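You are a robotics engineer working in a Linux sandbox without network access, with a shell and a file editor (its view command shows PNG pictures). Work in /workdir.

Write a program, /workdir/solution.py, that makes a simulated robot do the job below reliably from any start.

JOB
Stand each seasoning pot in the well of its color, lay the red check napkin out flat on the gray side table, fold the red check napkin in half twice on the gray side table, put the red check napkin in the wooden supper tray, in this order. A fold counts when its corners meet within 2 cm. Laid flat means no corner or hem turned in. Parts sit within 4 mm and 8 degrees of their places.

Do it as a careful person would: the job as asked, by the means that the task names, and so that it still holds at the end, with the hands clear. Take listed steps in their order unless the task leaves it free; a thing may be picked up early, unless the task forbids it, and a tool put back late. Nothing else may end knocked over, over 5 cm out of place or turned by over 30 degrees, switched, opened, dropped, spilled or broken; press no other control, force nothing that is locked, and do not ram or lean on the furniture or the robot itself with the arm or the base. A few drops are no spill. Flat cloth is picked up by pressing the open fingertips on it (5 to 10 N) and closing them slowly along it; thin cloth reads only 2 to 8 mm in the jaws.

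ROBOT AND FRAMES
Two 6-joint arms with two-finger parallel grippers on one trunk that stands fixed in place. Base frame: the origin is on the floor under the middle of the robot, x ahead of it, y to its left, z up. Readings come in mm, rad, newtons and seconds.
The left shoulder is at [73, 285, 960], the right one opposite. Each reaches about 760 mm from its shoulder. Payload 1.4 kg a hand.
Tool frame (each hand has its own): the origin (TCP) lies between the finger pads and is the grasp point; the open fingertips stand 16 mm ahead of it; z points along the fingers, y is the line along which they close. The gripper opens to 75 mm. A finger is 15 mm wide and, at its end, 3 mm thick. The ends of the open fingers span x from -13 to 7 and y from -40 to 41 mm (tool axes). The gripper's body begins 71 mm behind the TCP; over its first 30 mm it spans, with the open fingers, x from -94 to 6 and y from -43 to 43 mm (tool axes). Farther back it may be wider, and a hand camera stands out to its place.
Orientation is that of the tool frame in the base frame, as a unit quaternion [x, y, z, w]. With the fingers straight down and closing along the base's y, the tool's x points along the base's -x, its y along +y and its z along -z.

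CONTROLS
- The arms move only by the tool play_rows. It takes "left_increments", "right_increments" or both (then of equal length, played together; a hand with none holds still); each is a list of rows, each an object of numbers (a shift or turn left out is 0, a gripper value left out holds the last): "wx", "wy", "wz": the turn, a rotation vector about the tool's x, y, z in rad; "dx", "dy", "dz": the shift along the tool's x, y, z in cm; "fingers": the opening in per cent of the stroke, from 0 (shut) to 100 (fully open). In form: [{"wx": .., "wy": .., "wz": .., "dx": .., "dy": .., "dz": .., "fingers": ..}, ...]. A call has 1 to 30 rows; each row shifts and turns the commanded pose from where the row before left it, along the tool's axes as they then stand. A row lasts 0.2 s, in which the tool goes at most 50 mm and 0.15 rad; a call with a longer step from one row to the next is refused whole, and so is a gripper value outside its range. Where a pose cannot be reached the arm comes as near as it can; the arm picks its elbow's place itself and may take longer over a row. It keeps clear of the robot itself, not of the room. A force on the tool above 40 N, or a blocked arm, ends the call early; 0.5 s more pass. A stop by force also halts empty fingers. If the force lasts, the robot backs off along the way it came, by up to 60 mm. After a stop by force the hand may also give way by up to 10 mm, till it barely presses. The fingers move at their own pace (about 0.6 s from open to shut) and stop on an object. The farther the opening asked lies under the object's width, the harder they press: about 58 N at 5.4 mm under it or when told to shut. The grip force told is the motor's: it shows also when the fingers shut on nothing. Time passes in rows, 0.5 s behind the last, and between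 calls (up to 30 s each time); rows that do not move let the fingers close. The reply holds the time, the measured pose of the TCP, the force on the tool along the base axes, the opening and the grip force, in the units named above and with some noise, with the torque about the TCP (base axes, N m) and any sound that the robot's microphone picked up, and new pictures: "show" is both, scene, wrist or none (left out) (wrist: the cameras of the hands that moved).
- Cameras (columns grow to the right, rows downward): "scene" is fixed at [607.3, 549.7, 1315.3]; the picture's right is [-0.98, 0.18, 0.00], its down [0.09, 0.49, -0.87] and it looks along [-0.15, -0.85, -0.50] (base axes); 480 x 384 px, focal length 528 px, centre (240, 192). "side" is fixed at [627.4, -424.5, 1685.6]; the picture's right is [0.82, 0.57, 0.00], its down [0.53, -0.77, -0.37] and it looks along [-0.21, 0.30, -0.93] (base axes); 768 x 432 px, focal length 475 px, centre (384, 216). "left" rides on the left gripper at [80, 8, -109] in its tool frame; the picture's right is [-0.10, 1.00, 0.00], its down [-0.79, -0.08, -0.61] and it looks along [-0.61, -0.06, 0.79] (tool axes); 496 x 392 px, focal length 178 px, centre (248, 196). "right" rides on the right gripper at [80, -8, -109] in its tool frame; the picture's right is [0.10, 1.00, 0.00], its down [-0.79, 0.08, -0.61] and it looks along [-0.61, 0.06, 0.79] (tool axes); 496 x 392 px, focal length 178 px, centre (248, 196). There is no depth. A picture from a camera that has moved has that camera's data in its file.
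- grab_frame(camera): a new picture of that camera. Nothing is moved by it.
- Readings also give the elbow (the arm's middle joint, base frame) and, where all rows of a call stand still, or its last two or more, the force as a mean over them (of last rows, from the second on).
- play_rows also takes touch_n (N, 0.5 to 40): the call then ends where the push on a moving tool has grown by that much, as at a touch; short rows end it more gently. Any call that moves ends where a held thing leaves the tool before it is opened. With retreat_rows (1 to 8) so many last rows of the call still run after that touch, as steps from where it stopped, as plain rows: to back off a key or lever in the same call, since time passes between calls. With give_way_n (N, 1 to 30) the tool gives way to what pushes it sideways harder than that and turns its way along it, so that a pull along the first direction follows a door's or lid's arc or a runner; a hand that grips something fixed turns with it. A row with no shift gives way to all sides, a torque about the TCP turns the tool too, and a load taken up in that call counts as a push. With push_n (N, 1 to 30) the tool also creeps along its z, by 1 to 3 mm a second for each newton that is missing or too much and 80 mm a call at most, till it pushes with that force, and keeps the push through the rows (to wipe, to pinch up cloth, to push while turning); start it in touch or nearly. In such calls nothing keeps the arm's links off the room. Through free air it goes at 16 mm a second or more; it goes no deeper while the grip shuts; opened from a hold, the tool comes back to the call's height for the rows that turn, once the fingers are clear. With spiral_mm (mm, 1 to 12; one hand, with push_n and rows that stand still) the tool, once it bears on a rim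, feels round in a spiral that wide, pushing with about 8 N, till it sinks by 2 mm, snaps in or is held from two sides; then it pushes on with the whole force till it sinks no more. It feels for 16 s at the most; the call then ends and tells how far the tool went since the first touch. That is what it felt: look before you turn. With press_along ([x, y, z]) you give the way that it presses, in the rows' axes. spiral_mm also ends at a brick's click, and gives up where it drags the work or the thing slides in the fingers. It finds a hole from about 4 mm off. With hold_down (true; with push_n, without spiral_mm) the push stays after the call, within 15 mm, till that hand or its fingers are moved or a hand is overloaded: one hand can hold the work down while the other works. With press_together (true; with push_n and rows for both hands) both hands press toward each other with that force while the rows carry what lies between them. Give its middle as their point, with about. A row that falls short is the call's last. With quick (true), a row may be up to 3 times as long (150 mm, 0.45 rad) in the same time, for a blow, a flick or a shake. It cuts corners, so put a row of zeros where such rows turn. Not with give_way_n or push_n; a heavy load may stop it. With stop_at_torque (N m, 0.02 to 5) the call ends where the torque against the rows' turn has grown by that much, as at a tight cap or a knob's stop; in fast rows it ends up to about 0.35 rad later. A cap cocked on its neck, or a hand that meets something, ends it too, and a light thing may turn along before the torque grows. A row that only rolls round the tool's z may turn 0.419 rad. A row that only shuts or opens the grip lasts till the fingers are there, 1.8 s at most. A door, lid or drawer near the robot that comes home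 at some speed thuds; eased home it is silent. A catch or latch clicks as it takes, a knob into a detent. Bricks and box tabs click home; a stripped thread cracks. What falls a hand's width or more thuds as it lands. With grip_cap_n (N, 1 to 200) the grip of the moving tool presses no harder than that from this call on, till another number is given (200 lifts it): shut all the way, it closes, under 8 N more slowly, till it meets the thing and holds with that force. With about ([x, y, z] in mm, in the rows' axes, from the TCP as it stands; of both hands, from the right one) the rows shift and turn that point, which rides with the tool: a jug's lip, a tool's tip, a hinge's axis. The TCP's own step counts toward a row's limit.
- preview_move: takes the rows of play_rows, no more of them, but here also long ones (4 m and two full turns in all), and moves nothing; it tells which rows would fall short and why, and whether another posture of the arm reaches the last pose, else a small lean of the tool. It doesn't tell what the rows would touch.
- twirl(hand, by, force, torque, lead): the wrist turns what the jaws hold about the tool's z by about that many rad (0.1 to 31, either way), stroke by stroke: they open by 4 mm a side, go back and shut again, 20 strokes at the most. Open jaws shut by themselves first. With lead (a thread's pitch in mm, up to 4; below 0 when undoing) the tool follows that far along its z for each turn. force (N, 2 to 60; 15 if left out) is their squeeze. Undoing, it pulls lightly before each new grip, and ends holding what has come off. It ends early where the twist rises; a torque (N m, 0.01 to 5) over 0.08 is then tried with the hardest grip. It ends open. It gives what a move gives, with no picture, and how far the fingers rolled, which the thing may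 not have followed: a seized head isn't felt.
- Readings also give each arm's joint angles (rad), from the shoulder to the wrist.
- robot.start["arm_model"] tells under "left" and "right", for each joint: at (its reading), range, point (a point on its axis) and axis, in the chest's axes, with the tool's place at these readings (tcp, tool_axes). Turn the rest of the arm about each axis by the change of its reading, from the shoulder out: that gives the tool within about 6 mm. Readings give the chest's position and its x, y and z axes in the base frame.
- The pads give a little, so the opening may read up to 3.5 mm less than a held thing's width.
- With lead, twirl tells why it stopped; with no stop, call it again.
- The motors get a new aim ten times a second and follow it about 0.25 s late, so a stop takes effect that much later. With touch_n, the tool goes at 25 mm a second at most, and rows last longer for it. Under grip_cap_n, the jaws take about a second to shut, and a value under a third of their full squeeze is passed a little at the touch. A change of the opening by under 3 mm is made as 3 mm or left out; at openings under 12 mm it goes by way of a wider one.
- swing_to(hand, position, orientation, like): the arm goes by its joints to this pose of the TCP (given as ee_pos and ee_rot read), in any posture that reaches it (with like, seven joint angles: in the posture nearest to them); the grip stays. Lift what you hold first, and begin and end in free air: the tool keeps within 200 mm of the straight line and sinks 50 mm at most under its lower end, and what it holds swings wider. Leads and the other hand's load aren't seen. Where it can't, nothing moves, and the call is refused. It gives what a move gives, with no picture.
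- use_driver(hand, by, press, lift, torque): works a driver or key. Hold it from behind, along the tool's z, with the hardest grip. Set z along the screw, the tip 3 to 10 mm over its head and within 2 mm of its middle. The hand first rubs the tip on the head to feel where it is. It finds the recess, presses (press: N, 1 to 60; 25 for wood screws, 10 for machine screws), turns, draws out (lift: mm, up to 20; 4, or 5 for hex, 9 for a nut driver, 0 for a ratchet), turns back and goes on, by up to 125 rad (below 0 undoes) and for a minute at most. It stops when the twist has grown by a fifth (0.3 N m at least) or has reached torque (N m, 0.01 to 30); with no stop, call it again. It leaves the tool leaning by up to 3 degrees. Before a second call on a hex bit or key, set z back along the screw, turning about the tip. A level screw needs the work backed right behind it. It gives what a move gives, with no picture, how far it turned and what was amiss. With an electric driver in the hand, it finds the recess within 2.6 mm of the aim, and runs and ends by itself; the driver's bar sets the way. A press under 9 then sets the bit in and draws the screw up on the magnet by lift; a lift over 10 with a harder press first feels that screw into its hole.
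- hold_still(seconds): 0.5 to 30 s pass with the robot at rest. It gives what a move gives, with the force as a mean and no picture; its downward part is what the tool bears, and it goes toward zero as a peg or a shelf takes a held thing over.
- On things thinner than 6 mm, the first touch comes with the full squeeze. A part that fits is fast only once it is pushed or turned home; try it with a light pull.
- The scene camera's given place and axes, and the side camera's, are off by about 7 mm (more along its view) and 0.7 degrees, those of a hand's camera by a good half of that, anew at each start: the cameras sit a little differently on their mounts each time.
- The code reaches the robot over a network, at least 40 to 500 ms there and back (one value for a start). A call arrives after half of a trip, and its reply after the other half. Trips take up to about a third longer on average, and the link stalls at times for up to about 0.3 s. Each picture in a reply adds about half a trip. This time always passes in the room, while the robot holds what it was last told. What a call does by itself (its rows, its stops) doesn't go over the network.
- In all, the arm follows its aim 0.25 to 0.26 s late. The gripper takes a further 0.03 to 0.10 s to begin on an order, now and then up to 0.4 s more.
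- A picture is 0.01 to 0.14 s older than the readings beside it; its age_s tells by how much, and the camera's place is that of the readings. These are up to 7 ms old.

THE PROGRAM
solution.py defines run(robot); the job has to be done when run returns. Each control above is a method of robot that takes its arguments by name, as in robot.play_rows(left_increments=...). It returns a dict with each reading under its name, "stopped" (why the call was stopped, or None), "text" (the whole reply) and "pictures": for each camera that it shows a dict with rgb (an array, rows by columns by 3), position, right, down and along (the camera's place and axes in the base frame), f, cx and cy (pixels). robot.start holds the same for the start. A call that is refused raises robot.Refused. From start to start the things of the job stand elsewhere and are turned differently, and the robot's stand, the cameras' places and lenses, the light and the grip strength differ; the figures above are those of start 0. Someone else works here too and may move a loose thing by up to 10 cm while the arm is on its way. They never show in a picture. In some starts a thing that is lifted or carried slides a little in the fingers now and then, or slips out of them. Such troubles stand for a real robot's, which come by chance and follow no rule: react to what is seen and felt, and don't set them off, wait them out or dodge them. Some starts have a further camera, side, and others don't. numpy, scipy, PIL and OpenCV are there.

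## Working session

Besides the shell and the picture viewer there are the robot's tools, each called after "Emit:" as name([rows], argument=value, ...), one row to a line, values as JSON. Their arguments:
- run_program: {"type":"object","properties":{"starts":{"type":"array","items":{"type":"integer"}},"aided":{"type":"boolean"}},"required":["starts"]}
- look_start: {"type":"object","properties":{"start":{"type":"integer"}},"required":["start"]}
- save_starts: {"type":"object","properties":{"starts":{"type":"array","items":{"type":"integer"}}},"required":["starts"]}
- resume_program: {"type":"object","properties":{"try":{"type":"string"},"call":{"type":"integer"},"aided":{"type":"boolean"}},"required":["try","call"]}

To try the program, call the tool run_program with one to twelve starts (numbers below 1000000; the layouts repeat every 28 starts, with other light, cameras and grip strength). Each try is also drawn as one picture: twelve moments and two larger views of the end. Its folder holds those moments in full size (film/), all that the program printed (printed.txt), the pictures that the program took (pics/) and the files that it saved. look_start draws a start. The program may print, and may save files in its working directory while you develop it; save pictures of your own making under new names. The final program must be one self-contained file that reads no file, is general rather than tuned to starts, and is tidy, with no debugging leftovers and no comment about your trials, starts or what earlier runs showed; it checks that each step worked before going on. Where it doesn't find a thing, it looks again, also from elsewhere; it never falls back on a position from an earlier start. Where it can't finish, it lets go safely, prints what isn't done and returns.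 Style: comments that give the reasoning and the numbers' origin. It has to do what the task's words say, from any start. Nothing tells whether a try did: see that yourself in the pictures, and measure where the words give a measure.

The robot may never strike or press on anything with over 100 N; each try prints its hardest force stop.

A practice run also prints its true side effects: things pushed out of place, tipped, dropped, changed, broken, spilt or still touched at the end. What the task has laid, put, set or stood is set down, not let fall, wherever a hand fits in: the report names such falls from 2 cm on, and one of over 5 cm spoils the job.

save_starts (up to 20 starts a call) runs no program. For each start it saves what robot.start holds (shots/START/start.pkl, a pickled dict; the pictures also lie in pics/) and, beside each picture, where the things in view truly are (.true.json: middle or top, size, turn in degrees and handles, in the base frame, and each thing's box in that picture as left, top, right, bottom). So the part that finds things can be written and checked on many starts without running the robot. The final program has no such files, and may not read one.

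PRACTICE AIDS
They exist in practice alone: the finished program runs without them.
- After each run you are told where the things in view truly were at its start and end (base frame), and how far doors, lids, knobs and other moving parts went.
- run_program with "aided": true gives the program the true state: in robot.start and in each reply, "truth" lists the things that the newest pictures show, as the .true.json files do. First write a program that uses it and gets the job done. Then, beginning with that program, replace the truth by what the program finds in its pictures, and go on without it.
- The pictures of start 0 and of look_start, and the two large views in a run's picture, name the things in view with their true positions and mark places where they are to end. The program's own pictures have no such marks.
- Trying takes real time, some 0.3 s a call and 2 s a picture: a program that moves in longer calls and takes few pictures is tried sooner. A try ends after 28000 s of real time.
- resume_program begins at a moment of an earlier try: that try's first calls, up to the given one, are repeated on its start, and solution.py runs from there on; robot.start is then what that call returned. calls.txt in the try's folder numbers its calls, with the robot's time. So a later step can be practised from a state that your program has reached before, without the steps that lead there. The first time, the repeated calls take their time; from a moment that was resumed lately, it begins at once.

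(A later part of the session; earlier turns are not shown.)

```bash
cd /workdir; cat src/70_clothmoves.py
```

```text
# ------------------------------------------------------------- handling cloth
TABLE_FRONT = -250.0      # in the room's frame, as are all places below
TIP = np.array([6.0, 0, 16])   # the end of the fingers' edge that touches first when the hand leans
CLOTH_Z = TABLE_Z + 3
# The orientations a hand may take, as heading, lean and tilt in the frame of the cloth it holds.
# The ridge that a pinch raises runs along that frame's x at the headings 0 and 180.
ANGLE_GRID = np.mgrid[-180:180:15, 4:69:8, -45:46:15].reshape(3, -1).T
TURNS = np.array([aim(heading, lean) @ rot_x(np.radians(tilt)) for heading, lean, tilt in ANGLE_GRID])
HOVER = 80.0   # over the cloth, where a hand is clear of any heap
PINCH_OPENING, RIDGE_OPENING = 44.0, 73.0
BARRED = 1e4   # the cost of what cannot be done


def degrees_between(A, B):
    """The angles between all orientations of one stack and all of another."""
    return np.degrees(np.arccos(np.clip((A.reshape(-1, 9) @ B.reshape(-1, 9).T - 1) / 2, -1, 1)))


def tip(rig, hand):
    p, R = rig.tool(hand)
    return p + R @ TIP


def tip_pose(point, R):
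    return point - R @ TIP, R


class Station:
    """A point on the way of one or both hands: where their fingertips are, how the cloth between
    the fingers is turned, and how much it matters that they don't twist it. The hands in `strokes` bear
    on the table, and need room along a straight stroke from there: upwards for a pinch, which takes
    both fingertips, or sideways for smoothing, which takes the one that goes ahead."""

    def __init__(self, tips, frame, care=1.0, strokes=()):
        self.tips, self.frame, self.care, self.strokes = tips, frame, care, dict(strokes)

    def choices(self, rig, hand, opening, margin):
        """The orientations that the arm reaches and that have room, their costs, and the arm's balls."""
        stroke, across = self.strokes.get(hand, np.zeros(3)), TURNS[:, :, 1] @ self.frame.T
        if stroke[2]:
            k = np.flatnonzero((ANGLE_GRID[:, 2] == 0) & (ANGLE_GRID[:, 1] > 10))
        else:
            k, opening = np.flatnonzero((across @ stroke) * across[:, 2] < 1), 25
        points = [self.tips[hand] + s * self.strokes[hand] for s in (1, 0.5) if hand in self.strokes] + [self.tips[hand]]
        for point in points:
            p, R = tip_pose(point, self.frame @ TURNS[k])
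            q = posture(hand, p - rig.cal.shift(hand, R), R)[0] - rig.cal.joint_error(hand, HOME_JOINTS)
            slack = np.minimum(q - JOINT_MIN, JOINT_MAX - q).min(1)
            reached = slack > 0.06 + margin / 150
            k, slack = k[reached], slack[reached]
        poses = [tip_pose(point, self.frame @ TURNS[k]) for point in points]
        gap = np.min([np.minimum(rig.clearance(hand, pose, opening), over_work(rig, hand_points(hand, pose, opening)))
                      for pose in poses], 0)
        twist, _, tilt = np.degrees(np.arcsin(TURNS[k, :, 1].T.clip(-1, 1)))
        lean = (ANGLE_GRID[k, 1] - 12) / 30
        cost = self.care * ((twist / 20) ** 2 + (tilt / 35) ** 2) + lean ** 2 + 5 * ramp(slack, 0.35, 0.08) + 4 * ramp(gap, 16, 4)
        balls = np.concatenate([arm_balls(hand, pose) for pose in poses[::-1]], -2)
        return poses[0][1][gap > 4], cost[gap > 4], balls[gap > 4]


def over_work(rig, points):
    """The least gap between a hand's points and the tray's walls or, but for the fingers, the table."""
    u, v, z = np.moveaxis(within(rig.cal.tray, points), -1, 0)
    outside = np.maximum(abs(u) - TRAY_HALF[0], abs(v) - TRAY_HALF[1])
    inside = np.minimum(BAY_HALF[0] - abs(u - BAY[0]), BAY_HALF[1] - abs(v))
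    return np.minimum(np.max([outside, inside, z - TRAY_RIM_Z], 0).min(-1), z[..., FINGER_POINTS:].min(-1) - CLOTH_Z)


def plan_way(rig, stations, opening, held=False, margin=0):
    """The cost and each hand's poses at all stations; None if there is no such way.
    With `held`, the way goes on from the hands' present orientations.

    Each hand's cheapest chain of orientations is found by dynamic programming. The hands take
    turns at it, each keeping clear of the other's last chain."""
    choices = {}
    for i in np.argsort([not station.strokes for station in stations], kind="stable"):
        for hand in stations[i].tips:
            choices[hand, i] = stations[i].choices(rig, hand, opening, margin)
            if not len(choices[hand, i][0]):
                return None
    hands, chosen, costs = list(stations[-1].tips), {}, {}
    for hand in hands * len(hands):
        total, before, back = np.zeros(1), rig.goal(hand)[1][None] if held else None, {}
        for i in [i for i, station in enumerate(stations) if hand in station.tips]:
            R, cost, balls = choices[hand, i]
            other = OTHER[hand], i
            if other in choices:
                # At first the other hand is only known to need room round its fingertips.
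                theirs = choices[other][2]
                gap = gap_between(balls, theirs[chosen[other]] if other in chosen else theirs[0, :1] + [0, 0, 30, 15]) - margin
                cost = cost + 2 * ramp(gap, 15, 0) + np.maximum(-gap, 0) + BARRED * (gap < -6)
            turn = np.zeros((1, len(R))) if before is None else degrees_between(before, R)
            ways = total[:, None] + (turn / 25) ** 2 + BARRED * (turn > 55)
            back[i], total, before = ways.argmin(0), ways.min(0) + cost, R
        k, costs[hand] = total.argmin(), total.min()
        for i in reversed(back):
            chosen[hand, i], k = k, back[i][k]
    if max(costs.values()) > BARRED:
        return None
    return sum(costs.values()), [{hand: tip_pose(point, choices[hand, i][0][chosen[hand, i]])
                                  for hand, point in station.tips.items()} for i, station in enumerate(stations)]


def taking(tips, frame, care):
    """The stations for pinching these points, one hand after the other. The hand that holds already may lean aside."""
    stations, holding = [], {}
    for hand, point in tips.items():
        stations.append(Station({**holding, hand: point}, frame, 2 * care, {hand: HOVER * UP}))
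        holding[hand] = point + 10 * UP
    return stations


def paths(way):
    return {hand: [poses[hand] for poses in way] for hand in way[0]}


def held_way(rig, stations, opening):
    """A way on from here for what the hands hold, which the robot itself agrees with; or None."""
    for margin in (0, 12, 24):
        plan = plan_way(rig, stations, opening, True, margin)
        if plan and rig.allows(paths(plan[1])):
            return plan[1]
    return None


def follow(rig, way, step=20):
    """Go through these poses. If the cloth slips from one hand, the other still has to set it down."""
    while way:
        stopped = rig.move(paths(way), step=step)
        if not stopped:
            return
        if "left the tool" not in stopped:
            raise Trouble(stopped)
        far = [sum(np.linalg.norm(rig.tool(hand)[0] - poses[hand][0]) for hand in poses) for poses in way]
        way = way[min(np.argmin(far) + 1, len(way) - 1):]


def press_way(hand, point, R):
    """Leaning fingers skid outwards under a push straight down; a push that leans back as much doesn't."""
    out = outward(hand, point)
    return unit(-UP - sum(d * np.tan(share * np.arcsin(R[:, 2] @ d)) for d, share in ((out, 0.8), (np.cross(UP, out), 0.4))))


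def press_cloth(rig, hands, rows, newtons, **options):
    """Play the same rows with these hands while they press on the table. Returns why they stopped early, or None."""
    turns = [rig.tool(hand)[1] for hand in hands]
    ways = [press_way(hand, tip(rig, hand), R) for hand, R in zip(hands, turns)]
    return rig.play({hand: rows for hand in hands}, push_n=-newtons * np.mean(ways, 0)[2],
                    press_along=unit(sum(way @ R for way, R in zip(ways, turns))).tolist(), **options)


def holds_cloth(rig, hand):
    return 0.4 < rig.opening(hand) < 15   # empty fingers read 0, one thickness about 1


def touch(rig, hand, point, R, opening, newtons):
    """From above, press the open fingertips on this point of the cloth."""
    way = press_way(hand, point, R)
    near = tip_pose(point + 5 * way / way[2], R)
    rig.go({hand: [(near[0] + 25 * UP, R)]}, opening=opening)
    rig.go({hand: [near]}, step=12)
    rig.settle(hand, near, 1.5)
    press_cloth(rig, [hand], [{}] * 5, newtons)
    # The soft wrist comes to rest askew, and a finger that bears harder would drag the cloth from under the other.
    tilts = []
    for _ in range(4):
        R = rig.tool(hand)[1]
        tilt = np.arcsin(R[2, 1])
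        tilts.append(np.degrees(tilt))
        if abs(tilt) < np.radians(0.25):
            break
        turn = -tilt * np.cross(R[:, 1], UP) @ R
        press_cloth(rig, [hand], [dict(zip(("wx", "wy", "wz"), turn.clip(-0.08, 0.08))), {}], newtons, about=TIP.tolist())
    LOG('   pressed', hand, within(rig.room, point)[:2], ANGLES(R), tip(rig, hand) - point, 'tilts', np.array(tilts), rig.reading[hand + '_moment'])


def work_fingers(rig, hands, opening, stride, newtons=None):
    """Bring the fingers to this opening by `stride` mm a row, pressing on the table if `newtons` is given.
    Cloth that buckles between them may pass for a thing that has left them, which ends the call."""
    for _ in range(4):
        start = min(max(rig.opening(hand) for hand in hands), 75)
        rows = [{"fingers": mm / 0.75} for mm in np.linspace(start, opening, 2 + int(abs(start - opening) / stride))[1:]]
        if not (press_cloth(rig, hands, rows, newtons) if newtons else rig.play({hand: rows for hand in hands})):
            return


def pinch(rig, hand, point, R, inward):
    """Press the fingertips on the cloth, shut them and lift a little. True if they hold it.
    The second attempt is firmer, and is made `inward` of the first."""
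    for again in (0, 1):
        touch(rig, hand, point + again * inward, R, PINCH_OPENING + 6 * again, 6 + 3 * again)
        work_fingers(rig, [hand], 0, 12, 6 + 3 * again)
        rig.move({hand: [tip_pose(tip(rig, hand) + 8 * UP, R)]}, step=10)
        LOG('   pinched', tip(rig, hand) - point, 'w', rig.opening(hand), 't', rig.reading['t'])
        if holds_cloth(rig, hand):
            return True
    return False


def take(rig, way, sight=None, inward=np.zeros(3)):
    """Pinch the cloth as planned by `taking`. With the `sight` that the plan rests on, each hand first looks
    from close by where its point really is. Returns the points taken; if one hand fails, both
    let go, and it returns None."""
    hands = list(way[-1])
    turns = {hand: poses[hand][1] for hand, poses in zip(hands, way)}
    points = {hand: poses[hand][0] + poses[hand][1] @ TIP for hand, poses in zip(hands, way)}
    for hand in hands[::-1] if sight else ():
        rig.travel(hand, tip_pose(points[hand] + HOVER * UP, turns[hand]), opening=PINCH_OPENING)
        shift, misfit = sight.shift_in(rig.look(hand), points[hand])
        LOG('   close', hand, shift[:2], round(misfit, 2))
        if misfit < 0.2:   # flat cloth matches to 0.05; what stands up does not match at all
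            points[hand] = points[hand] + shift
        if hand != hands[0]:
            rig.park(hand)
    for i, hand in enumerate(hands):
        if i:
            follow(rig, [{hands[0]: tip_pose(points[hands[0]] + 10 * UP, way[1][hands[0]][1])}])
        rig.travel(hand, tip_pose(points[hand] + HOVER * UP, turns[hand]), opening=PINCH_OPENING)
        if not (rig.allows({hand: [tip_pose(points[hand], turns[hand])]}) and pinch(rig, hand, points[hand], turns[hand], inward)):
            let_go(rig, hands[i::-1])
            return None
    return points


def let_go(rig, hands, opening=36):
    rig.grip({hand: opening for hand in hands})
    withdraw(rig, hands)


def unpinch(rig, hand, stroke):
    """Press, ease the grip and slide along `stroke`, which draws the pinch's ridge flat."""
    press_cloth(rig, [hand], [{}] * 4, 5)
    slide = dict(zip(("dx", "dy", "dz"), stroke @ rig.tool(hand)[1] / 120))
    press_cloth(rig, [hand], [{"fingers": 14 / 0.75}] + 12 * [slide], 4)


def withdraw(rig, hands):
    """Draw open fingers back along themselves, and up."""
    for hand in hands:
        p, R = rig.tool(hand)
        ways = [[(first, R), (at(first - back * outward(hand, p), max(first[2], 835)), R)]
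                for first in (p - 25 * R[:, 2] + 10 * UP, p + 30 * UP) for back in (0, 25, 60, -25)]
        rig.go({hand: max(ways, key=lambda way: min(min(rig.slack(hand, pose), rig.clearance(hand, pose, rig.opening(hand)) / 30, 0.1)
                                                    for pose in way))}, step=20)


def footprint(rig, sight):
    """Points of the table that have cloth on them. What stands up also hides the table behind it,
    but another piece of table in each view."""
    solid = np.all([(part.reddish > 0) | (part.seen < 1) for part in [sight] + sight.parts], 0)
    return on_table(rig, sight.xy[solid & (sight.cloth > 0)])


def on_table(rig, points):
    return points[within(rig.room, np.c_[points, 0 * points[:, 0]])[:, 0] > TABLE_FRONT + 14]


def swivel(rig, sight, lines, centre, turn, goal):
    """Slide the napkin as it lies, so that `centre` comes to `goal` and it turns by so many degrees. The cloth
    clings to two shut fingertips, and its layers to each other, better than to the table. The fingertips go on
    its ends in one of the directions `lines`. False if that is out of reach."""
    inner = on_table(rig, sight.xy[cv2.erode(sight.cloth, disc(45), borderValue=0) > 0])
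    plans = []
    for line in lines if len(inner) else ():
        pins = {hand: at(inner[(SIDE[hand] * inner @ towards(line)[:2]).argmax()], CLOTH_Z) for hand in SIDE}
        chord = pins["left"] - pins["right"]
        plans.append(np.linalg.norm(chord) > 110 and plan_way(rig, [
            Station({hand: centre + s * (goal - centre) + rot_z(np.radians(s * turn)) @ (p - centre) for hand, p in pins.items()},
                    rot_z(np.radians(bearing(chord) + s * turn)), 0.5) for s in np.linspace(0, 1, 7)], 10))
    way = cheapest(plans)
    if not way:
        return False
    depth = {}
    for hand, (p, R) in way[0].items():
        rig.travel(hand, (p + 70 * UP, R), opening=0)
        rig.go({hand: [(p + 8 * UP, R)]}, step=12)
        rig.settle(hand, (p + 8 * UP, R), 1.5)
        press_cloth(rig, [hand], [{}] * 6, 4)
        depth[hand] = CLOTH_Z - tip(rig, hand)[2] + 5   # the arm's give makes a steady push of this
        rig.move({hand: [(p + 15 * UP, R)]}, step=10)
    LOG('   swivel', round(turn), [(within(rig.room, p + R @ TIP)[:2].round().tolist(), ANGLES(R)) for p, R in way[0].values()], depth)
    follow(rig, [{hand: (p - depth[hand] * UP, R) for hand, (p, R) in poses.items()} for poses in way], step=8)
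    withdraw(rig, SIDE)
    return True


def cheapest(plans):
    plans = [plan for plan in plans if plan]
    LOG('   plans', [round(plan[0]) for plan in plans])
    return min(plans, key=lambda plan: plan[0])[1] if plans else None
```

```bash
cd /workdir; cat dev/e50.py dev/devtools.py dev/cloth3.py
```

```text
CAL_RUN = None
LIMIT = 1
SYM = [0]
def DEBUG_SYM(rig, tag):
    c = TRUE(rig, 'right') + [3, 0, 0]; L, R = tip(rig, 'left'), tip(rig, 'right'); d = unit(at(L - R, 0)); n = np.cross(d, UP)
    s = (c - R) @ n; near, far = np.argsort(s)[:2], np.argsort(s)[2:]
    near = near[np.argsort(c[near] @ d)]; far = [j for i in near for j in far if (i - j) % 2]
    far = far if len(far) == 2 else np.argsort(s)[2:]
    err = [(c[i] - 2 * s[i] * n - c[j])[:2].round().tolist() for i, j in zip(near, far)]; SYM[0] = np.linalg.norm(err, axis=1).max()
    LOG('  ', tag, 'w', rig.opening('left'), rig.opening('right'), 'tips', within(rig.room, L), within(rig.room, R), 'err', err)
UNDONE = [0]
def hangs_even(rig):
    rig.look('left'); rig.look('right'); NAP(rig, 'crest')
    UNDONE[0] = UNDONE[0] + 1 if SYM[0] > 14 and UNDONE[0] < 2 else 0
    return not UNDONE[0]
def state(rig, sight):
    c = rig.corners; D = np.linalg.norm(c[:, None] - c[None], axis=2); d = np.sort(D[np.triu_indices(4, 1)])
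    p = sight.patches[0] if sight.patches else None
    if lies_flat(sight): return 'flat', d[0]
    if p and d[5] < 25 and 0.2 < rig.open < 0.3 and len(p.nodes) > 40: return 'square', d[5]
    if p and d[1] < 22 and d[2] > 270 and rig.open > 0.44 and len(p.nodes) > 120:
        return 'strip' if p.steps_across(p.frame(0)[1]) == 18 else 'across', d[1]
    return 'open', rig.open if d[5] > 80 else d[5]
if START % 2: FOLD_LAYING = ((-250, 168, 0), (-200, 142, 12), (-150, 122, 25), (-100, 85, 35), (-60, 35, 35), (-45, 10, 35))
def run(robot):
    rig = dev_start(robot); spreader = Spreader(rig); hist = []
    while True:
        try:
            sight = survey_cloth(rig); CORN(rig, 'op%d' % len(hist)); kind, value = state(rig, sight)
            hist.append(f'{kind[:2]}{value:.0f}' if value > 1 else str(value)); LOG('STATE', kind, value, [len(p.nodes) for p in sight.patches][:3])
            if time.time() - T0 > LIMIT + 500 * (kind != 'open'): break
            if kind != 'open': spreader = Spreader(rig)
            if kind == 'flat': fold(rig, sight, 30, 320)
            elif kind == 'across': turn_strip(rig, sight)
            elif kind == 'strip': fold(rig, sight, 20, 335)
            elif kind == 'square':
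                if to_tray(rig, sight):
                    rig.look_from('right', rig.vantage('right', place(rig.room, BAY), 930, 0, 5)); hist.append(CORN(rig, 'tray'))
                    rig.look_from('right', rig.vantage('right', place(rig.room, BAY + [40, 0, 0]), 930, 10, 10)); rig.park('right')
                break
            else: spreader.step(sight)
        except Trouble as e:
            LOG('TROUBLE', e); hist.append('(' + str(e)[:40] + ')')
            try: set_down(rig)
            except Trouble as e: hist.append('END ' + str(e)); break
    print(*hist)


# ---- development only
import pickle, time, os, json
np.set_printoptions(precision=1, suppress=True, linewidth=170)
T0 = time.time()
def save_cal(rig): pickle.dump((rig.cal.state, rig.cal.cov, rig.fixed), open('cal.pkl', 'wb'))
import re
START = int(re.search(r'start(\d+)', os.getcwd()).group(1))
CAL_RUN = None
def dev_rig(robot):
    if robot.start['t'] == 0:
        rig = Rig(robot); rig.calibrate(); save_cal(rig)
        pickle.dump((rig.cal.state, rig.cal.cov, rig.fixed), open(f'/workdir/cache/{START}.pkl', 'wb'))
        return rig
    state, cov, fixed = pickle.load(open(f'/workdir/runs/{CAL_RUN}_start{START}/cal.pkl' if CAL_RUN else f'/workdir/cache/{START}.pkl', 'rb'))
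    robot.start['pictures'] = {n: None for n in fixed}
    rig = Rig(robot); rig.cal.state, rig.cal.cov = state, cov; rig.room = rig.cal.tray.copy()
    rig.pots = {c: well_top(rig, c) for c in COLOURS}
    return rig
_look = Rig.look
_n = [0]
def _dev_look(self, name):
    g = self.robot.grab_frame(camera=name)
    view = View(name, g['pictures'][name], self.reading)
    self.cal.pose_view(view)
    if name in SIDE: view.hide_hand(view.tool, view.opening)
    _n[0] += 1; LAST_TRUTH[0] = g.get('truth')
    os.makedirs('views', exist_ok=True)
    pickle.dump(dict(name=name, picture=g['pictures'][name], reading={k: v for k, v in self.reading.items() if k not in ('pictures', 'truth', 'arm_model')}, camera=view.camera, tool=getattr(view, 'tool', None),
                     tools={h: self.tool(h) for h in SIDE}, truth=g.get('truth'), tray=self.cal.tray.copy()), open(f'views/{_n[0]:03d}_{name}.pkl', 'wb'))
    return view
Rig.look = _dev_look
_logf = open('log.txt', 'a')
def LOG(*a): print(*a, file=_logf, flush=True)
def ANGLES(R):
    d = R @ [0, 1, 0]; return int(round(np.degrees(np.arctan2(-d[0], d[1])))), int(round(np.degrees(np.arccos(-R[2, 2]))))
def DEBUG_HOVER(rig, colour, hover, foot):
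    v = rig.look('right'); T = {t['name']: t for t in LAST_TRUTH[0] or [] if 'centre' in t}
    if colour + ' seasoning pot' in T and 'wooden supper tray' in T:
        W = np.array(T['wooden supper tray']['centre'][:2]) + WELLS[COLOURS.index(colour), :2]; P = T[colour + ' seasoning pot']
        p, R = rig.tool('right')
        LOG('hover', colour, 'true off', np.array(P['centre']) - at(W, 797.5), 'tilt', P['tilt'], 'tray', rig.cal.tray[:2] - T['wooden supper tray']['centre'][:2])
LAST_TRUTH = [None]
_play = Rig.play
def _dev_play(self, rows, **o):
    r = _play(self, rows, **o)
    if r: LOG('   STOP', list(rows), r[:90], self.reading['t'])
    if re.search('short|reach|itself|other', self.reading['text']): LOG('   TEXT', [l[:200] for l in self.reading['text'].split('\n') if re.search('short|reach|itself|other', l)])
    snd = [l for l in self.reading['text'].split('\n') if 'sound' in l or 'heard' in l or 'thud' in l]
    if snd: LOG('   SOUND', snd, self.reading['t'])
    return r
Rig.play = _dev_play


def W(rig, x, y, z): return place(rig.room, [x, y, z])
def NAP(rig, tag=''):
    t = {t['name']: t for t in LAST_TRUTH[0] or [] if 'centre' in t}.get('red check napkin')
    if t is None: LOG('   NAP', tag, None); return
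    c = np.array(t['own_corners'], float); rig.corners = c; rig.open = t.get('lies_open') or 0
    LOG('NAP', tag, 'view', _n[0], (c - at(rig.room, 0)).round().astype(int).tolist(), t.get('lies_open'), t.get('top_z'), 'sides', np.linalg.norm(c - np.roll(c, 1, 0), axis=1).round().astype(int).tolist(), 't', rig.reading['t'], 'real', round(time.time() - T0), 'call', _calls[0])
    return c
def DEBUG_LOOK(rig, tag):
    rig.look('scene'); NAP(rig, tag)
_calls = [0]
def dev_start(robot):
    rig = dev_rig(robot)
    if robot.start['t'] == 0:
        try: seat_pots(rig)
        except Trouble as e: print('POTS', e)
        rig.park('right')
        pickle.dump((rig.cal.state, rig.cal.cov, rig.fixed), open(f'/workdir/cache/{START}.pkl', 'wb'))
    rig.handled = None; rig.grip({'right': 75}, grip_cap_n=200)
    LOG('CLOTH'); return rig

def CORN(rig, tag):
    c = NAP(rig, tag)
    if c is None: return 'none'
    D = np.linalg.norm(c[:, None] - c[None], axis=2); d = np.sort(D[np.triu_indices(4, 1)])
    return d.round().astype(int).tolist()
def FLAT(rig):
    c = rig.corners
    return rig.open > 0.95 and np.linalg.norm(c - np.roll(c, 1, 0), axis=1).min() > 281
def NEXT(specs):
    f = '/workdir/cache/counter'; k = int(open(f).read()); open(f, 'w').write(str(k + 1)); LOG('SPEC', k); return specs[k % len(specs)]
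def TRUE(rig, hand='scene'):
    g = rig.robot.grab_frame(camera=hand)
    return np.array([t for t in g['truth'] if t['name'] == 'red check napkin'][0]['own_corners'], float)
def edge_pinch(rig, hand, edge, inw, R, d, newtons):
    opening = d + 14
    p = edge + (d - opening / 2) * inw
    rig.travel(hand, tip_pose(p + 50 * UP, R), opening=opening)
    touch(rig, hand, p, R, opening, newtons)
    s = np.sign(R[:, 1] @ inw); n = 4
    press_cloth(rig, hand, [{"fingers": f / .75, 'dy': s * opening / n / 20} for f in np.linspace(opening, 0, n + 1)[1:]], newtons)
    p = at(tip(rig, hand), CLOTH_Z); rig.move({hand: [tip_pose(p + 8 * UP, R)]}, step=10)
    LOG('   edge', hand, rig.opening(hand), p - edge); rig.look(hand)
    return p
```

```bash
cd /workdir; cat src/75_spread.py src/60_clothsight.py
```

```text
# ------------------------------------------------------- spreading the napkin
FREE_MIDDLES = (313, 335, 352)   # y of the napkin's middle: between the tray and the neighbours, or more to the left
HANG_Z = 1040.0           # the napkin's length over the table
LEAST_SPAN = 85.0         # between two pinches, which only hands that lean apart can manage
CORNER_INSET = 55.0       # a pinch nearer to a corner leaves it curled
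STROKE = 62.0             # the cloth in a pinch's ridge, and on from there towards the corner
# The ways of the fingertips (x, height) that lay a hanging napkin down. Held by a hem, it is drawn over
# the table's edge, which irons it. A heap is laid towards the robot, so that what hung free lies beyond.
HEM_LAYING = ((-262, 297), (-258, 215), (-228, 140), (-170, 80), (-100, 42), (-35, 20), (10, 12), (34, 6))
HEAP_LAYING = ((50, 297), (60, 215), (15, 175), (-60, 125), (-125, 60), (-170, 12))


def survey_cloth(rig):
    """These views cover the free table from both sides, without the hand in the way."""
    views = []
    rig.park_both()
    rig.grip({hand: 75 for hand in SIDE})
    for hand, tour in (("left", [(-20, 410, -15)]), ("right", [(-150, 300, 5), (-40, 280, 10), (70, 320, 15)])):
        poses = [rig.vantage(hand, place(rig.room, [x, y, TABLE_Z]), 960, heading, 0) for x, y, heading in tour]
        views += [rig.look_from(hand, pose) for pose in poses if pose]
        rig.park(hand)
    return Sight(views, place(rig.room, [-290, 100, 0]), place(rig.room, [WALLS[0], 520, 0]), CLOTH_Z - 1)


class Hold:
    """Two points to pinch, on the napkin's side `out`. Once it has been laid down by them,
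    its side towards the bearing `tidy` is the one most likely to lie in the open."""

    def __init__(self, merit, points, out, on_hem, tidy):
        self.merit, self.out, self.on_hem, self.tidy = merit, unit(at(out, 0)), on_hem, tidy
        self.points = [at(point, CLOTH_Z) for point in points]
        self.middle = np.mean(self.points, 0)
        self.wide = on_hem and np.linalg.norm(points[1] - points[0]) > 160


def hem_holds(rig, sight):
    """Holds on hems that lie in the open, as far apart as these can be followed."""
    for patch in sight.patches:
        for k, hem in enumerate(patch.hems):
            if len(hem) < 2:
                continue
            out = unit(np.mean([STEPS[k] @ patch.nodes[index][1] for index in hem], 0))
            along = np.array([-out[1], out[0]])
            line, ends = [patch.nodes[index][0] for index in hem], np.zeros(2)
            corners, whole = np.zeros((2, 2), bool)
            for i, sign in enumerate((-1, 1)):
                step, side = STEPS[(k + sign) % 4], patch.hems[(k + sign) % 4]
                last = max(hem, key=lambda index: step @ index)
                missing = step @ np.subtract(side[0], last) if len(side) > 1 else -1
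                corners[i] = 0 <= missing < 5
                if corners[i]:
                    ends[i] = sign * patch.nodes[last][0] @ along + CHECK * (1 + missing) - CORNER_INSET
                    whole[i] = all(patch.shows(sight, last + (missing + 0.5) * step + STEPS[k] / 2, way) for way in (step, STEPS[k]))
                else:
                    line += list(sight.outline(patch.nodes[last][0] + CHECK * out, sign * along, out) - CHECK * out)
                    ends[i] = max(sign * along @ point for point in line) - 12
            # A short straight edge without a corner may as well be a fold.
            if not corners.any() and len(hem) < 10:
                continue
            if not corners.all():
                ends += corners * np.clip(135 - ends.sum(), 0, 12)
                ends -= ~corners * max(ends.sum() - (CHECK * CHECKS - 2 * CORNER_INSET), 0) / (~corners).sum()
            line = np.array(sorted(line, key=lambda point: point @ along))
            points = np.array([s * along + np.interp(s, line @ along, line @ out) * out for s in ends * [-1, 1]])
            if ends.sum() < LEAST_SPAN or len(on_table(rig, points)) < 2:
                continue
            # A true corner leaves the hem below it tidy, and the left hem is easier to take next than the right one.
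            merit = 60 + 7 * len(hem) + ends.sum() + (corners + 0.7 * whole) @ [20, 38]
            if corners.all() and patch.steps_across(STEPS[k - 1]) == CHECKS - 2:
                merit += 40 + 40 * whole.sum()
            if len(patch.hems[k - 2]) > 7 and patch.steps_across(STEPS[k]) < CHECKS - 2:
                merit -= 70   # this hem or the opposite one is a fold
            yield Hold(merit, points, out, True, 180 if corners[0] == corners[1] else 90 if corners[1] else -90)


def heap_holds(rig, sight, inset):
    """Holds on any two ends of whatever lies there."""
    cloth = footprint(rig, sight)
    ends = [cloth[abs(s - s.max() + inset) < 19].mean(0) for s in circle(16) @ cloth.T]
    for i, j in zip(*np.triu_indices(16, 4)):
        across = np.cross(UP, at(ends[j] - ends[i], 0))
        if j - i <= 12 and np.linalg.norm(across) > LEAST_SPAN and abs(unit(across)[0]) > 0.5:
            out = (ends[i] + ends[j]) / 2 - cloth.mean(0)
            yield Hold(0.5 * np.linalg.norm(across), (ends[i], ends[j]), out, False, 0)


def pair(middle, line, width, **options):
    """A station with both hands on a level line of this bearing, from the right hand to the left one."""
    return Station({hand: middle + SIDE[hand] * width / 2 * towards(line) for hand in SIDE},
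                   rot_z(np.radians(line - 90)), **options)


class Spreading:
    """Lifting the napkin by a hold, stretching it, and laying it down with its middle at this y."""

    def __init__(self, rig, hold, y):
        self.rig, self.hold, self.y = rig, hold, y
        self.care = 1 if hold.on_hem else 0.03
        self.across = 90 + np.degrees(rig.room[2])
        left = np.cross(UP, hold.out) if hold.on_hem else towards(self.across)
        self.tips = dict(zip(SIDE, sorted(hold.points, key=lambda point: -point @ left)))

    def hanging(self, width):
        return pair(place(self.rig.room, [-110, self.y, HANG_Z]), self.across, width, care=0.4 * self.care)

    def lifting(self, tips):
        """The napkin is peeled off the table before it is turned, since dragging it sideways would roll it up."""
        middle, chord = (tips["left"] + tips["right"]) / 2, tips["left"] - tips["right"]
        line, width, top = bearing(chord), np.linalg.norm(chord), self.hanging(0).tips["left"]
        peel = -self.hold.out if self.hold.on_hem else (top - middle) / 100
        points = [at(middle + back * peel, z) for back, z in ((0, 810), (20, 890), (45, 965), (70, HANG_Z))]
        turned = [pair(point, line, width, care=0.4 * self.care) for point in points]
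        turned += [pair(points[-1] + s * (top - points[-1]), line + s * wrap(self.across - line), width, care=0.4 * self.care)
                   for s in (1 / 3, 2 / 3)]
        return turned + [self.hanging(width)]

    def laying(self, width):
        strokes = {hand: SIDE[hand] * STROKE * towards(self.across) for hand in SIDE}
        return [pair(place(self.rig.room, [x, self.y, CLOTH_Z + z]), self.across, width, care=self.care * (0.4 + ramp(z, 200, 50)),
                     strokes=strokes if z < 8 and self.hold.wide else ())
                for x, z in (HEM_LAYING if self.hold.on_hem else HEAP_LAYING)]

    def plan(self):
        """Plan the whole way, and return its cost."""
        chord = self.tips["left"] - self.tips["right"]
        plan = abs(wrap(self.across - bearing(chord))) < 105 and plan_way(   # the arms cannot cross
            self.rig, taking(self.tips, rot_z(np.radians(bearing(chord) - 90)), self.care) + self.lifting(self.tips)
            + self.laying(np.linalg.norm(chord)), PINCH_OPENING)
        cost, self.way = plan or (BARRED, None)
        return cost

    def pull_taut(self):
        """Move the hands apart until they lag, which they do by 1 mm for each newton. Returns their span."""
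        rig, width = self.rig, span(self.rig)
        while width < 330 and width - span(rig) < 7 and all(holds_cloth(rig, hand) for hand in SIDE):
            width += 12
            plan = plan_way(rig, [self.hanging(width)], 10, held=True)
            if not plan:
                break
            follow(rig, plan[1], step=12)
        LOG('   taut', round(width), round(span(rig)), rig.opening('left'), rig.opening('right'))
        return span(rig) - 3

    def run(self, sight):
        """False if the napkin could not be taken by this hold."""
        rig, hold = self.rig, self.hold
        tips = take(rig, self.way[:2], sight if hold.on_hem else None, -8 * hold.on_hem * hold.out)
        if not tips:
            return False
        up = self.lifting(tips)
        way = held_way(rig, up + self.laying(np.linalg.norm(tips["left"] - tips["right"])), PINCH_OPENING)
        if not way:
            let_go(rig, SIDE)
            return False
        follow(rig, way[:len(up)], step=25)
        width = self.pull_taut()
        DEBUG_LOOK(rig, 'taut')
        if not all(holds_cloth(rig, hand) for hand in SIDE):
            raise Trouble("the napkin has slipped")
        downs = (held_way(rig, self.laying(narrower), PINCH_OPENING) for narrower in np.arange(width, 70, -25))
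        follow(rig, next(filter(None, downs), way[len(up):]), step=15)
        DEBUG_LOOK(rig, 'low')
        if hold.wide:
            # One hand smooths its corner while the other one holds the hem.
            unpinch(rig, "right", -STROKE * towards(self.across))
            press_cloth(rig, ["right"], [{}] * 3, 10, hold_down=True)
            unpinch(rig, "left", STROKE * towards(self.across))
            withdraw(rig, SIDE)
        else:
            let_go(rig, SIDE)
        return True


def span(rig):
    return np.linalg.norm(tip(rig, "left") - tip(rig, "right"))


class Spreader:
    """Opens the napkin step by step, and keeps in mind what the earlier steps have shown."""

    def __init__(self, rig):
        self.rig = rig
        self.favour = np.zeros(3)   # towards the side that is likely to be tidy
        self.missed = []            # holds that could not be taken
        self.most, self.whim = 0, 0

    def options(self, sight):
        """Holds and their merits, the best first. When the best ones have not helped, chance gets a say."""
        count = len(sight.patches[0].nodes) if sight.patches else 0
        self.whim = 0 if count > self.most + 10 or not self.most else min(self.whim + 15, 70)
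        self.most = max(self.most, count, 1)
        holds = [hold for part in [sight] + sight.parts for hold in hem_holds(self.rig, part)]
        holds += heap_holds(self.rig, sight, 31 + 6 * min(len(self.missed), 3))
        # Several views may show the same hem, which shall not get several chances.
        luck = self.whim * self.rig.dice.normal(0, [1, 1, 0])
        options = [(hold.merit + (self.favour + luck) @ hold.out + self.rig.dice.normal(0, self.whim / 3), hold) for hold in holds
                   if all(np.linalg.norm(hold.middle - other.middle) > 18 for other in self.missed)]
        return sorted(options, key=lambda option: -option[0])[:30]

    def step(self, sight):
        rig = self.rig
        options, best = self.options(sight), (-np.inf, None)
        for merit, hold in options:
            # The left hand takes the napkin's right side only at full stretch and twisted.
            merit -= 170 * hold.wide * ramp(hold.out[1], -0.55, -0.8)
            for y in FREE_MIDDLES if merit - 10 > best[0] else ():
                spreading = Spreading(rig, hold, y)
                cost = spreading.plan()
                if cost < BARRED and merit - 0.6 * cost > best[0]:
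                    best = merit - 0.6 * cost, spreading
                if cost < 70:
                    break
        LOG('   options', [(round(m), round(bearing(h.out)), h.wide) for m, h in options[:6]], 'best', best[0], 'whim', self.whim)
        if options and options[0][1].on_hem and options[0][0] - 150 > best[0] and self.present(sight, options[0][1]):
            return
        spreading = best[1]
        if not spreading:
            LOG('OP fetch')
            self.missed = []
            fetch(rig, sight)
            return
        hold = spreading.hold
        LOG('OP', 'wide' if hold.wide else 'hem' if hold.on_hem else 'heap', round(bearing(hold.out)), round(hold.merit), spreading.y, [within(rig.room, p)[:2].round().tolist() for p in hold.points])
        if spreading.run(sight):
            self.favour, self.missed = 70 * towards(hold.tidy), []
        else:
            LOG('OP miss')
            self.missed.append(hold)

    def present(self, sight, hold):
        """Turn a good hem that is hard to reach to the far or the left side. False if that cannot be done."""
        side = wrap(bearing(hold.out) - 45)
        turn = np.clip(np.clip(side, -42, 42) - side, -95, 95)
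        centre, goal = hold.middle - CHECK * (CHECKS / 2 - 1) * hold.out, place(self.rig.room, [-100, 320, CLOTH_Z])
        LOG('OP swivel', round(bearing(hold.out)), round(turn), round(hold.merit))
        if abs(turn) + np.linalg.norm(goal - centre) < 25 or not swivel(
                self.rig, sight, 90 - turn / 2 + np.array([0, 35, -35]), centre, turn, goal):
            return False
        self.favour, self.missed, self.most = 130 * towards(bearing(hold.out) + turn), [], 0
        return True


def fetch(rig, sight):
    """Draw the napkin, by its leading part, to where both hands reach it."""
    cloth = footprint(rig, sight)
    shift = place(rig.room, [-110, FREE_MIDDLES[0], 0]) - at(cloth.mean(0), 0)
    point = at(cloth[cloth @ shift[:2] >= np.percentile(cloth @ shift[:2], 40)].mean(0), CLOTH_Z)
    ends = [point + 60 * UP, point + shift + 60 * UP, point + shift + 25 * unit(shift) + 15 * UP]
    way = cheapest(plan_way(rig, taking({hand: point}, np.eye(3), 0.02) + [Station({hand: end}, np.eye(3), 0.02) for end in ends],
                            PINCH_OPENING) for hand in SIDE)
    if not way or not take(rig, way[:1]):
        return False
    follow(rig, way[1:])
    let_go(rig, way[0])
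    return True


def set_down(rig):
    """After any trouble with the napkin: bring it down on the free table with one hand, and park both."""
    holding = [hand for hand in SIDE if holds_cloth(rig, hand)]
    for hand in SIDE:
        if hand not in holding[-1:]:
            let_go(rig, [hand])
            rig.park(hand)
    for hand in holding[-1:]:
        start, end = tip(rig, hand), place(rig.room, [-130, FREE_MIDDLES[0] + 60 * SIDE[hand], CLOTH_Z + 15])
        points = [at(start, max(start[2], 900)), at(end + [120, 0, 0], max(start[2], 900)), end + [70, 0, 90], end]
        way = held_way(rig, [Station({hand: point}, np.eye(3), 0.02) for point in points], PINCH_OPENING)
        if not way:
            raise Trouble("there is no way to set the napkin down")
        follow(rig, way)
        let_go(rig, [hand])
        rig.park(hand)


# ---------------------------------------------------------- seeing the napkin
CHECK, CHECKS = 14.8, 20   # the napkin has 20 by 20 checks: red where two stripes cross, pink on one, white on none


def disc(pixels):
    return cv2.getStructuringElement(cv2.MORPH_ELLIPSE, (pixels, pixels))


class Sight:
    """A level region seen from above, each point in the view that looks down on it most steeply."""

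    def __init__(self, views, low, high, z):
        # The two hands' views disagree by some mm, so only those of the last hand are joined.
        planes = [Map(view, low, high, z, 1.5) for view in views if view.name == views[-1].name]
        self.plane, self.xy = planes[0], planes[0].xy
        merit = np.array([cv2.erode(plane.seen, disc(5)) / (1 + (plane.lean(self.xy) ** 2).sum(2)) for plane in planes])
        best = merit.argmax(0)[None, ..., None]
        self.rgb = np.take_along_axis(np.array([plane.rgb for plane in planes]), best, 0)[0]
        self.seen = (merit.max(0) > 0).astype(np.float32)
        u, v = chroma(cv2.GaussianBlur(self.rgb, (0, 0), 0.7))
        tinted = (u > 0.22) & (v < 0.28) & (self.seen > 0)   # wood is yellower
        closed = cv2.morphologyEx(np.pad(tinted, 20).astype(np.uint8), cv2.MORPH_CLOSE, disc(19))[20:-20, 20:-20]
        self.reddish = cv2.morphologyEx(closed, cv2.MORPH_OPEN, disc(5))
        count, labels, stats, _ = cv2.connectedComponentsWithStats(self.reddish)
        self.cloth = (labels == 1 + stats[1:, 4].argmax() if count > 1 else labels > 0).astype(np.float32)
        self.points = self.xy[self.cloth > 0]
        self.area = len(self.points) * 1.5 ** 2
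        # The number of stripes at each point. Red has u near 1.3, and pink a third of that.
        red = np.percentile(u[self.cloth > 0], 88) if self.area else 1.3
        self.stripes = (np.interp(u / red, [0.06, 0.33, 0.9], [0, 1, 2]) * tinted.any() * (v < 0.35) * self.seen).astype(np.float32)
        self.patches = patches(self)
        # Raised cloth is displaced differently in each view, which breaks the checks where two of them meet.
        self.parts = [Sight([view], low, high, z) for view in views if len(views) > 1]

    def read(self, layer, xy):
        return self.plane.read(layer, np.asarray(xy)[..., :2])

    def reach(self, point, direction):
        """How far the napkin goes on from this point."""
        return (self.read(self.cloth, point[:2] + np.arange(0, 250, 0.5)[:, None] * unit(direction[:2])) > 0.5).sum() / 2

    def shift_in(self, view, point):
        """How far the cloth round `point` lies from here in another view, and how badly the two match."""
        near = Sight([view], point - 60, point + 60, self.plane.z)
        weight = near.seen * np.exp(-0.5 * ((near.xy - point[:2]) ** 2).sum(2) / 25 ** 2)
        shifts = np.mgrid[-13:14, -13:14].reshape(2, -1).T   # the pattern repeats after two checks
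        misfit = np.array([(weight * (near.stripes - self.read(self.stripes, near.xy - shift)) ** 2).sum()
                           for shift in shifts]) / (weight.sum() + 1e-6)
        return at(shifts[misfit < misfit.min() + 0.01].mean(0), 0), misfit.min()

    def outline(self, point, along, out):
        """Points of the napkin's outline from `point` on, 5 mm apart, until it turns off by 35 degrees."""
        offsets = [0.0] * 5
        for s in range(5, 300, 5):
            across = offsets[-1] + np.arange(-12, 13)
            inside = self.read(self.cloth, point + s * along + across[:, None] * out) > 0.5
            offset = across[0] + inside.sum()
            if not inside[:3].all() or inside[-3:].any() or abs(offset - offsets[-5]) > 17:
                break
            offsets.append(offset)
        return point + 5 * np.arange(len(offsets) - 4)[:, None] * along + np.array(offsets[4:])[:, None] * out


def junctions(sight):
    """Places where a red, a white and two pink checks meet, and the direction to the red one."""
    step = sight.plane.step
    grid = np.mgrid[-7:8, -7:8].transpose(1, 2, 0) * step
    window = (np.linalg.norm(grid, axis=2) < 10.6).astype(np.float32)
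    window /= window.sum()
    level = sight.stripes - 1
    angles = np.arange(0, 360, 10)
    misfit = []
    for angle in angles:
        pattern = np.tanh(grid @ rot_z(np.radians(angle - 45))[:2, :2] / 2.5).mean(2).astype(np.float32)
        misfit.append((window * pattern ** 2).sum() - 2 * cv2.filter2D(level, -1, window * pattern))
    misfit = np.array(misfit) + cv2.filter2D(level ** 2, -1, window)
    least = misfit.min(0)
    i, j = np.nonzero((least < 0.14) & (least == cv2.erode(least, disc(11))))
    # Places and directions between the samples come from weighted means round each minimum.
    weight = np.exp(-misfit / 0.03).astype(np.float32)
    sums = [cv2.blur(layer, (5, 5))[i, j] for layer in
            (weight.sum(0), weight.sum(0)[..., None] * sight.xy, np.tensordot(weight, circle(36), (0, 0)))]
    places, reds = sums[1] / sums[0][:, None], unit(sums[2])
    # At a hem the table passes for a white check, but not for a pink one.
    across = 8 * reds[:, ::-1] * [-1, 1]
    true = np.minimum(sight.read(sight.stripes, places + across), sight.read(sight.stripes, places - across)) > 0.45
    return places[true], reds[true]


STEPS = np.array([[1, 0], [0, 1], [-1, 0], [0, -1]])


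def linked(places, reds):
    """Which junctions are neighbours. Only the sides of whole checks count, so that a link
    does not jump from one layer of cloth to another that happens to lie alike."""
    way = places[None] - places[:, None]
    along = unit(way)
    slant = (along * reds[:, None]).sum(2)
    mirrored = reds[:, None] - 2 * slant[..., None] * along   # a neighbour's red check is the mirror image
    links = ((abs(np.linalg.norm(way, axis=2) - CHECK) < 4.5) & (abs(abs(slant) - 0.69) < 0.23)
             & ((mirrored * reds[None]).sum(2) > 0.9))
    links = (links & links.T).astype(np.float32)
    diagonal = (links @ links == 2) & ~np.eye(len(places), dtype=bool)
    return (links > 0) & (diagonal.astype(np.float32) @ links > 0)


class Patch:
    """A piece of the napkin whose checks can be followed without a break. `nodes` holds, for each
    junction's column and row, its place and the directions of rising columns and rows there.
    `hems` holds, for each of the STEPS, the junctions in the last line before a hem."""

    def __init__(self, sight, places, reds, links, seed, taken):
        self.nodes = {}
        queue = [((0, 0), seed)]
        for index, k in queue:
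            if index not in self.nodes and not taken[k]:
                axes = rot_z(np.radians(bearing(reds[k]) - bearing((-1.0) ** np.array(index))))[:2, :2].T
                self.nodes[index], taken[k] = (places[k], axes), True
                queue += [(tuple(index + STEPS[(STEPS @ axes @ (places[j] - places[k])).argmax()]), j)
                          for j in np.flatnonzero(links[k])]
        self.hems = []
        for out in STEPS:
            last = [index for index in self.nodes if tuple(index + out) not in self.nodes
                    and abs(self.hem_depth(sight, index, out) - CHECK) < 4.5]
            lines = [out @ index for index in last]
            self.hems.append([index for index in last if out @ index == max(lines, key=lines.count)])

    def lines(self):
        """For each of the STEPS, how many of them lead to the last line of junctions."""
        return np.array([out @ hem[0] if hem else max(out @ index for index in self.nodes)
                         for out, hem in zip(STEPS, self.hems)])

    def frame(self, heading):
        """The middle's column and row, and the step that leads towards `heading`."""
        lines = self.lines()
        middle = (lines[:2] - lines[2:]) / 2
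        return middle, STEPS[(STEPS @ self.around(middle, 5)[1] @ towards(heading)[:2]).argmax()]

    def steps_across(self, step):
        """The number of steps from the first line of junctions to the last one."""
        return self.lines()[STEPS @ step != 0].sum()

    def around(self, index, reach=2.0):
        """The place at this column and row, which need not be whole, and the steps to the next ones."""
        offsets = np.array(list(self.nodes)) - index
        weight = 1 / (1 + ((offsets / reach) ** 2).sum(1, keepdims=True)) ** 2
        places = np.array([place for place, _ in self.nodes.values()])
        fit = np.linalg.lstsq(weight * np.c_[np.ones(len(offsets)), offsets], weight * places, rcond=None)[0]
        return fit[0], fit[1:]

    def shows(self, sight, index, out):
        """Whether there is cloth at this column and row, unlike the table farther `out`. Of all checks the pink
        ones differ least from the table, by 0.22, and the table differs from itself by up to 0.12."""
        point, steps = self.around(index)
        grid = np.mgrid[-1:2:2, -1:2:2].reshape(2, -1).T * 0.75
        here, beyond = (np.log(1 + sight.read(sight.rgb, p + grid).mean(0)) for p in (point, point + 18 * unit(out @ steps)))
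        return np.linalg.norm(here - beyond) > 0.16

    def hem_depth(self, sight, index, out):
        """How far beyond a junction, in the grid's direction `out`, the checks end on the bare table; or 0."""
        place, axes = self.nodes[index]
        red = (-1.0) ** np.array(index)   # towards the stripes
        along = (red * (out == 0)) @ axes
        depths = np.arange(3, 28.0)
        lines = place + depths[:, None, None] * (out @ axes) + CHECK / 2 * np.array([[-1], [0.7], [1], [1.3]]) * along
        stripes = sight.read(sight.stripes, lines)
        plain, striped, level = stripes[:, 0], stripes[:, 1:].mean(1), 1 + (red @ out > 0)
        if (sight.read(sight.seen, lines).min() < 0.9 or max(striped[-7:].mean(), plain[-7:].mean()) > 0.25
                or abs(striped[:7].mean() - level) > 0.5 or abs(plain[:7].mean() - level + 1) > 0.45):
            return 0
        return depths[3] + (striped[3:] > 0.4 * striped[2:7].mean()).sum() - 0.5


def patches(sight):
    """All patches, the largest first."""
    places, reds = junctions(sight)
    links = linked(places, reds)
    taken = ~links.any(1)
    found = [Patch(sight, places, reds, links, seed, taken) for seed in np.argsort(-links.sum(1)) if not taken[seed]]
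    return sorted(found, key=lambda patch: -len(patch.nodes))


def lies_flat(sight):
    """All checks have to show, the outermost ones too: a corner or hem that is turned in leaves bare table there."""
    patch = sight.patches[0] if sight.patches else None
    if not patch or len(patch.nodes) < 345 or any(patch.steps_across(step) != CHECKS - 2 for step in STEPS[:2]):
        return False
    middle, half = patch.frame(0)[0], (CHECKS - 1) / 2
    return all(patch.shows(sight, middle + half * out + s * along, out)
               for out, along in zip(STEPS, np.roll(STEPS, 1, 0)) for s in np.linspace(-half, half, CHECKS))
```

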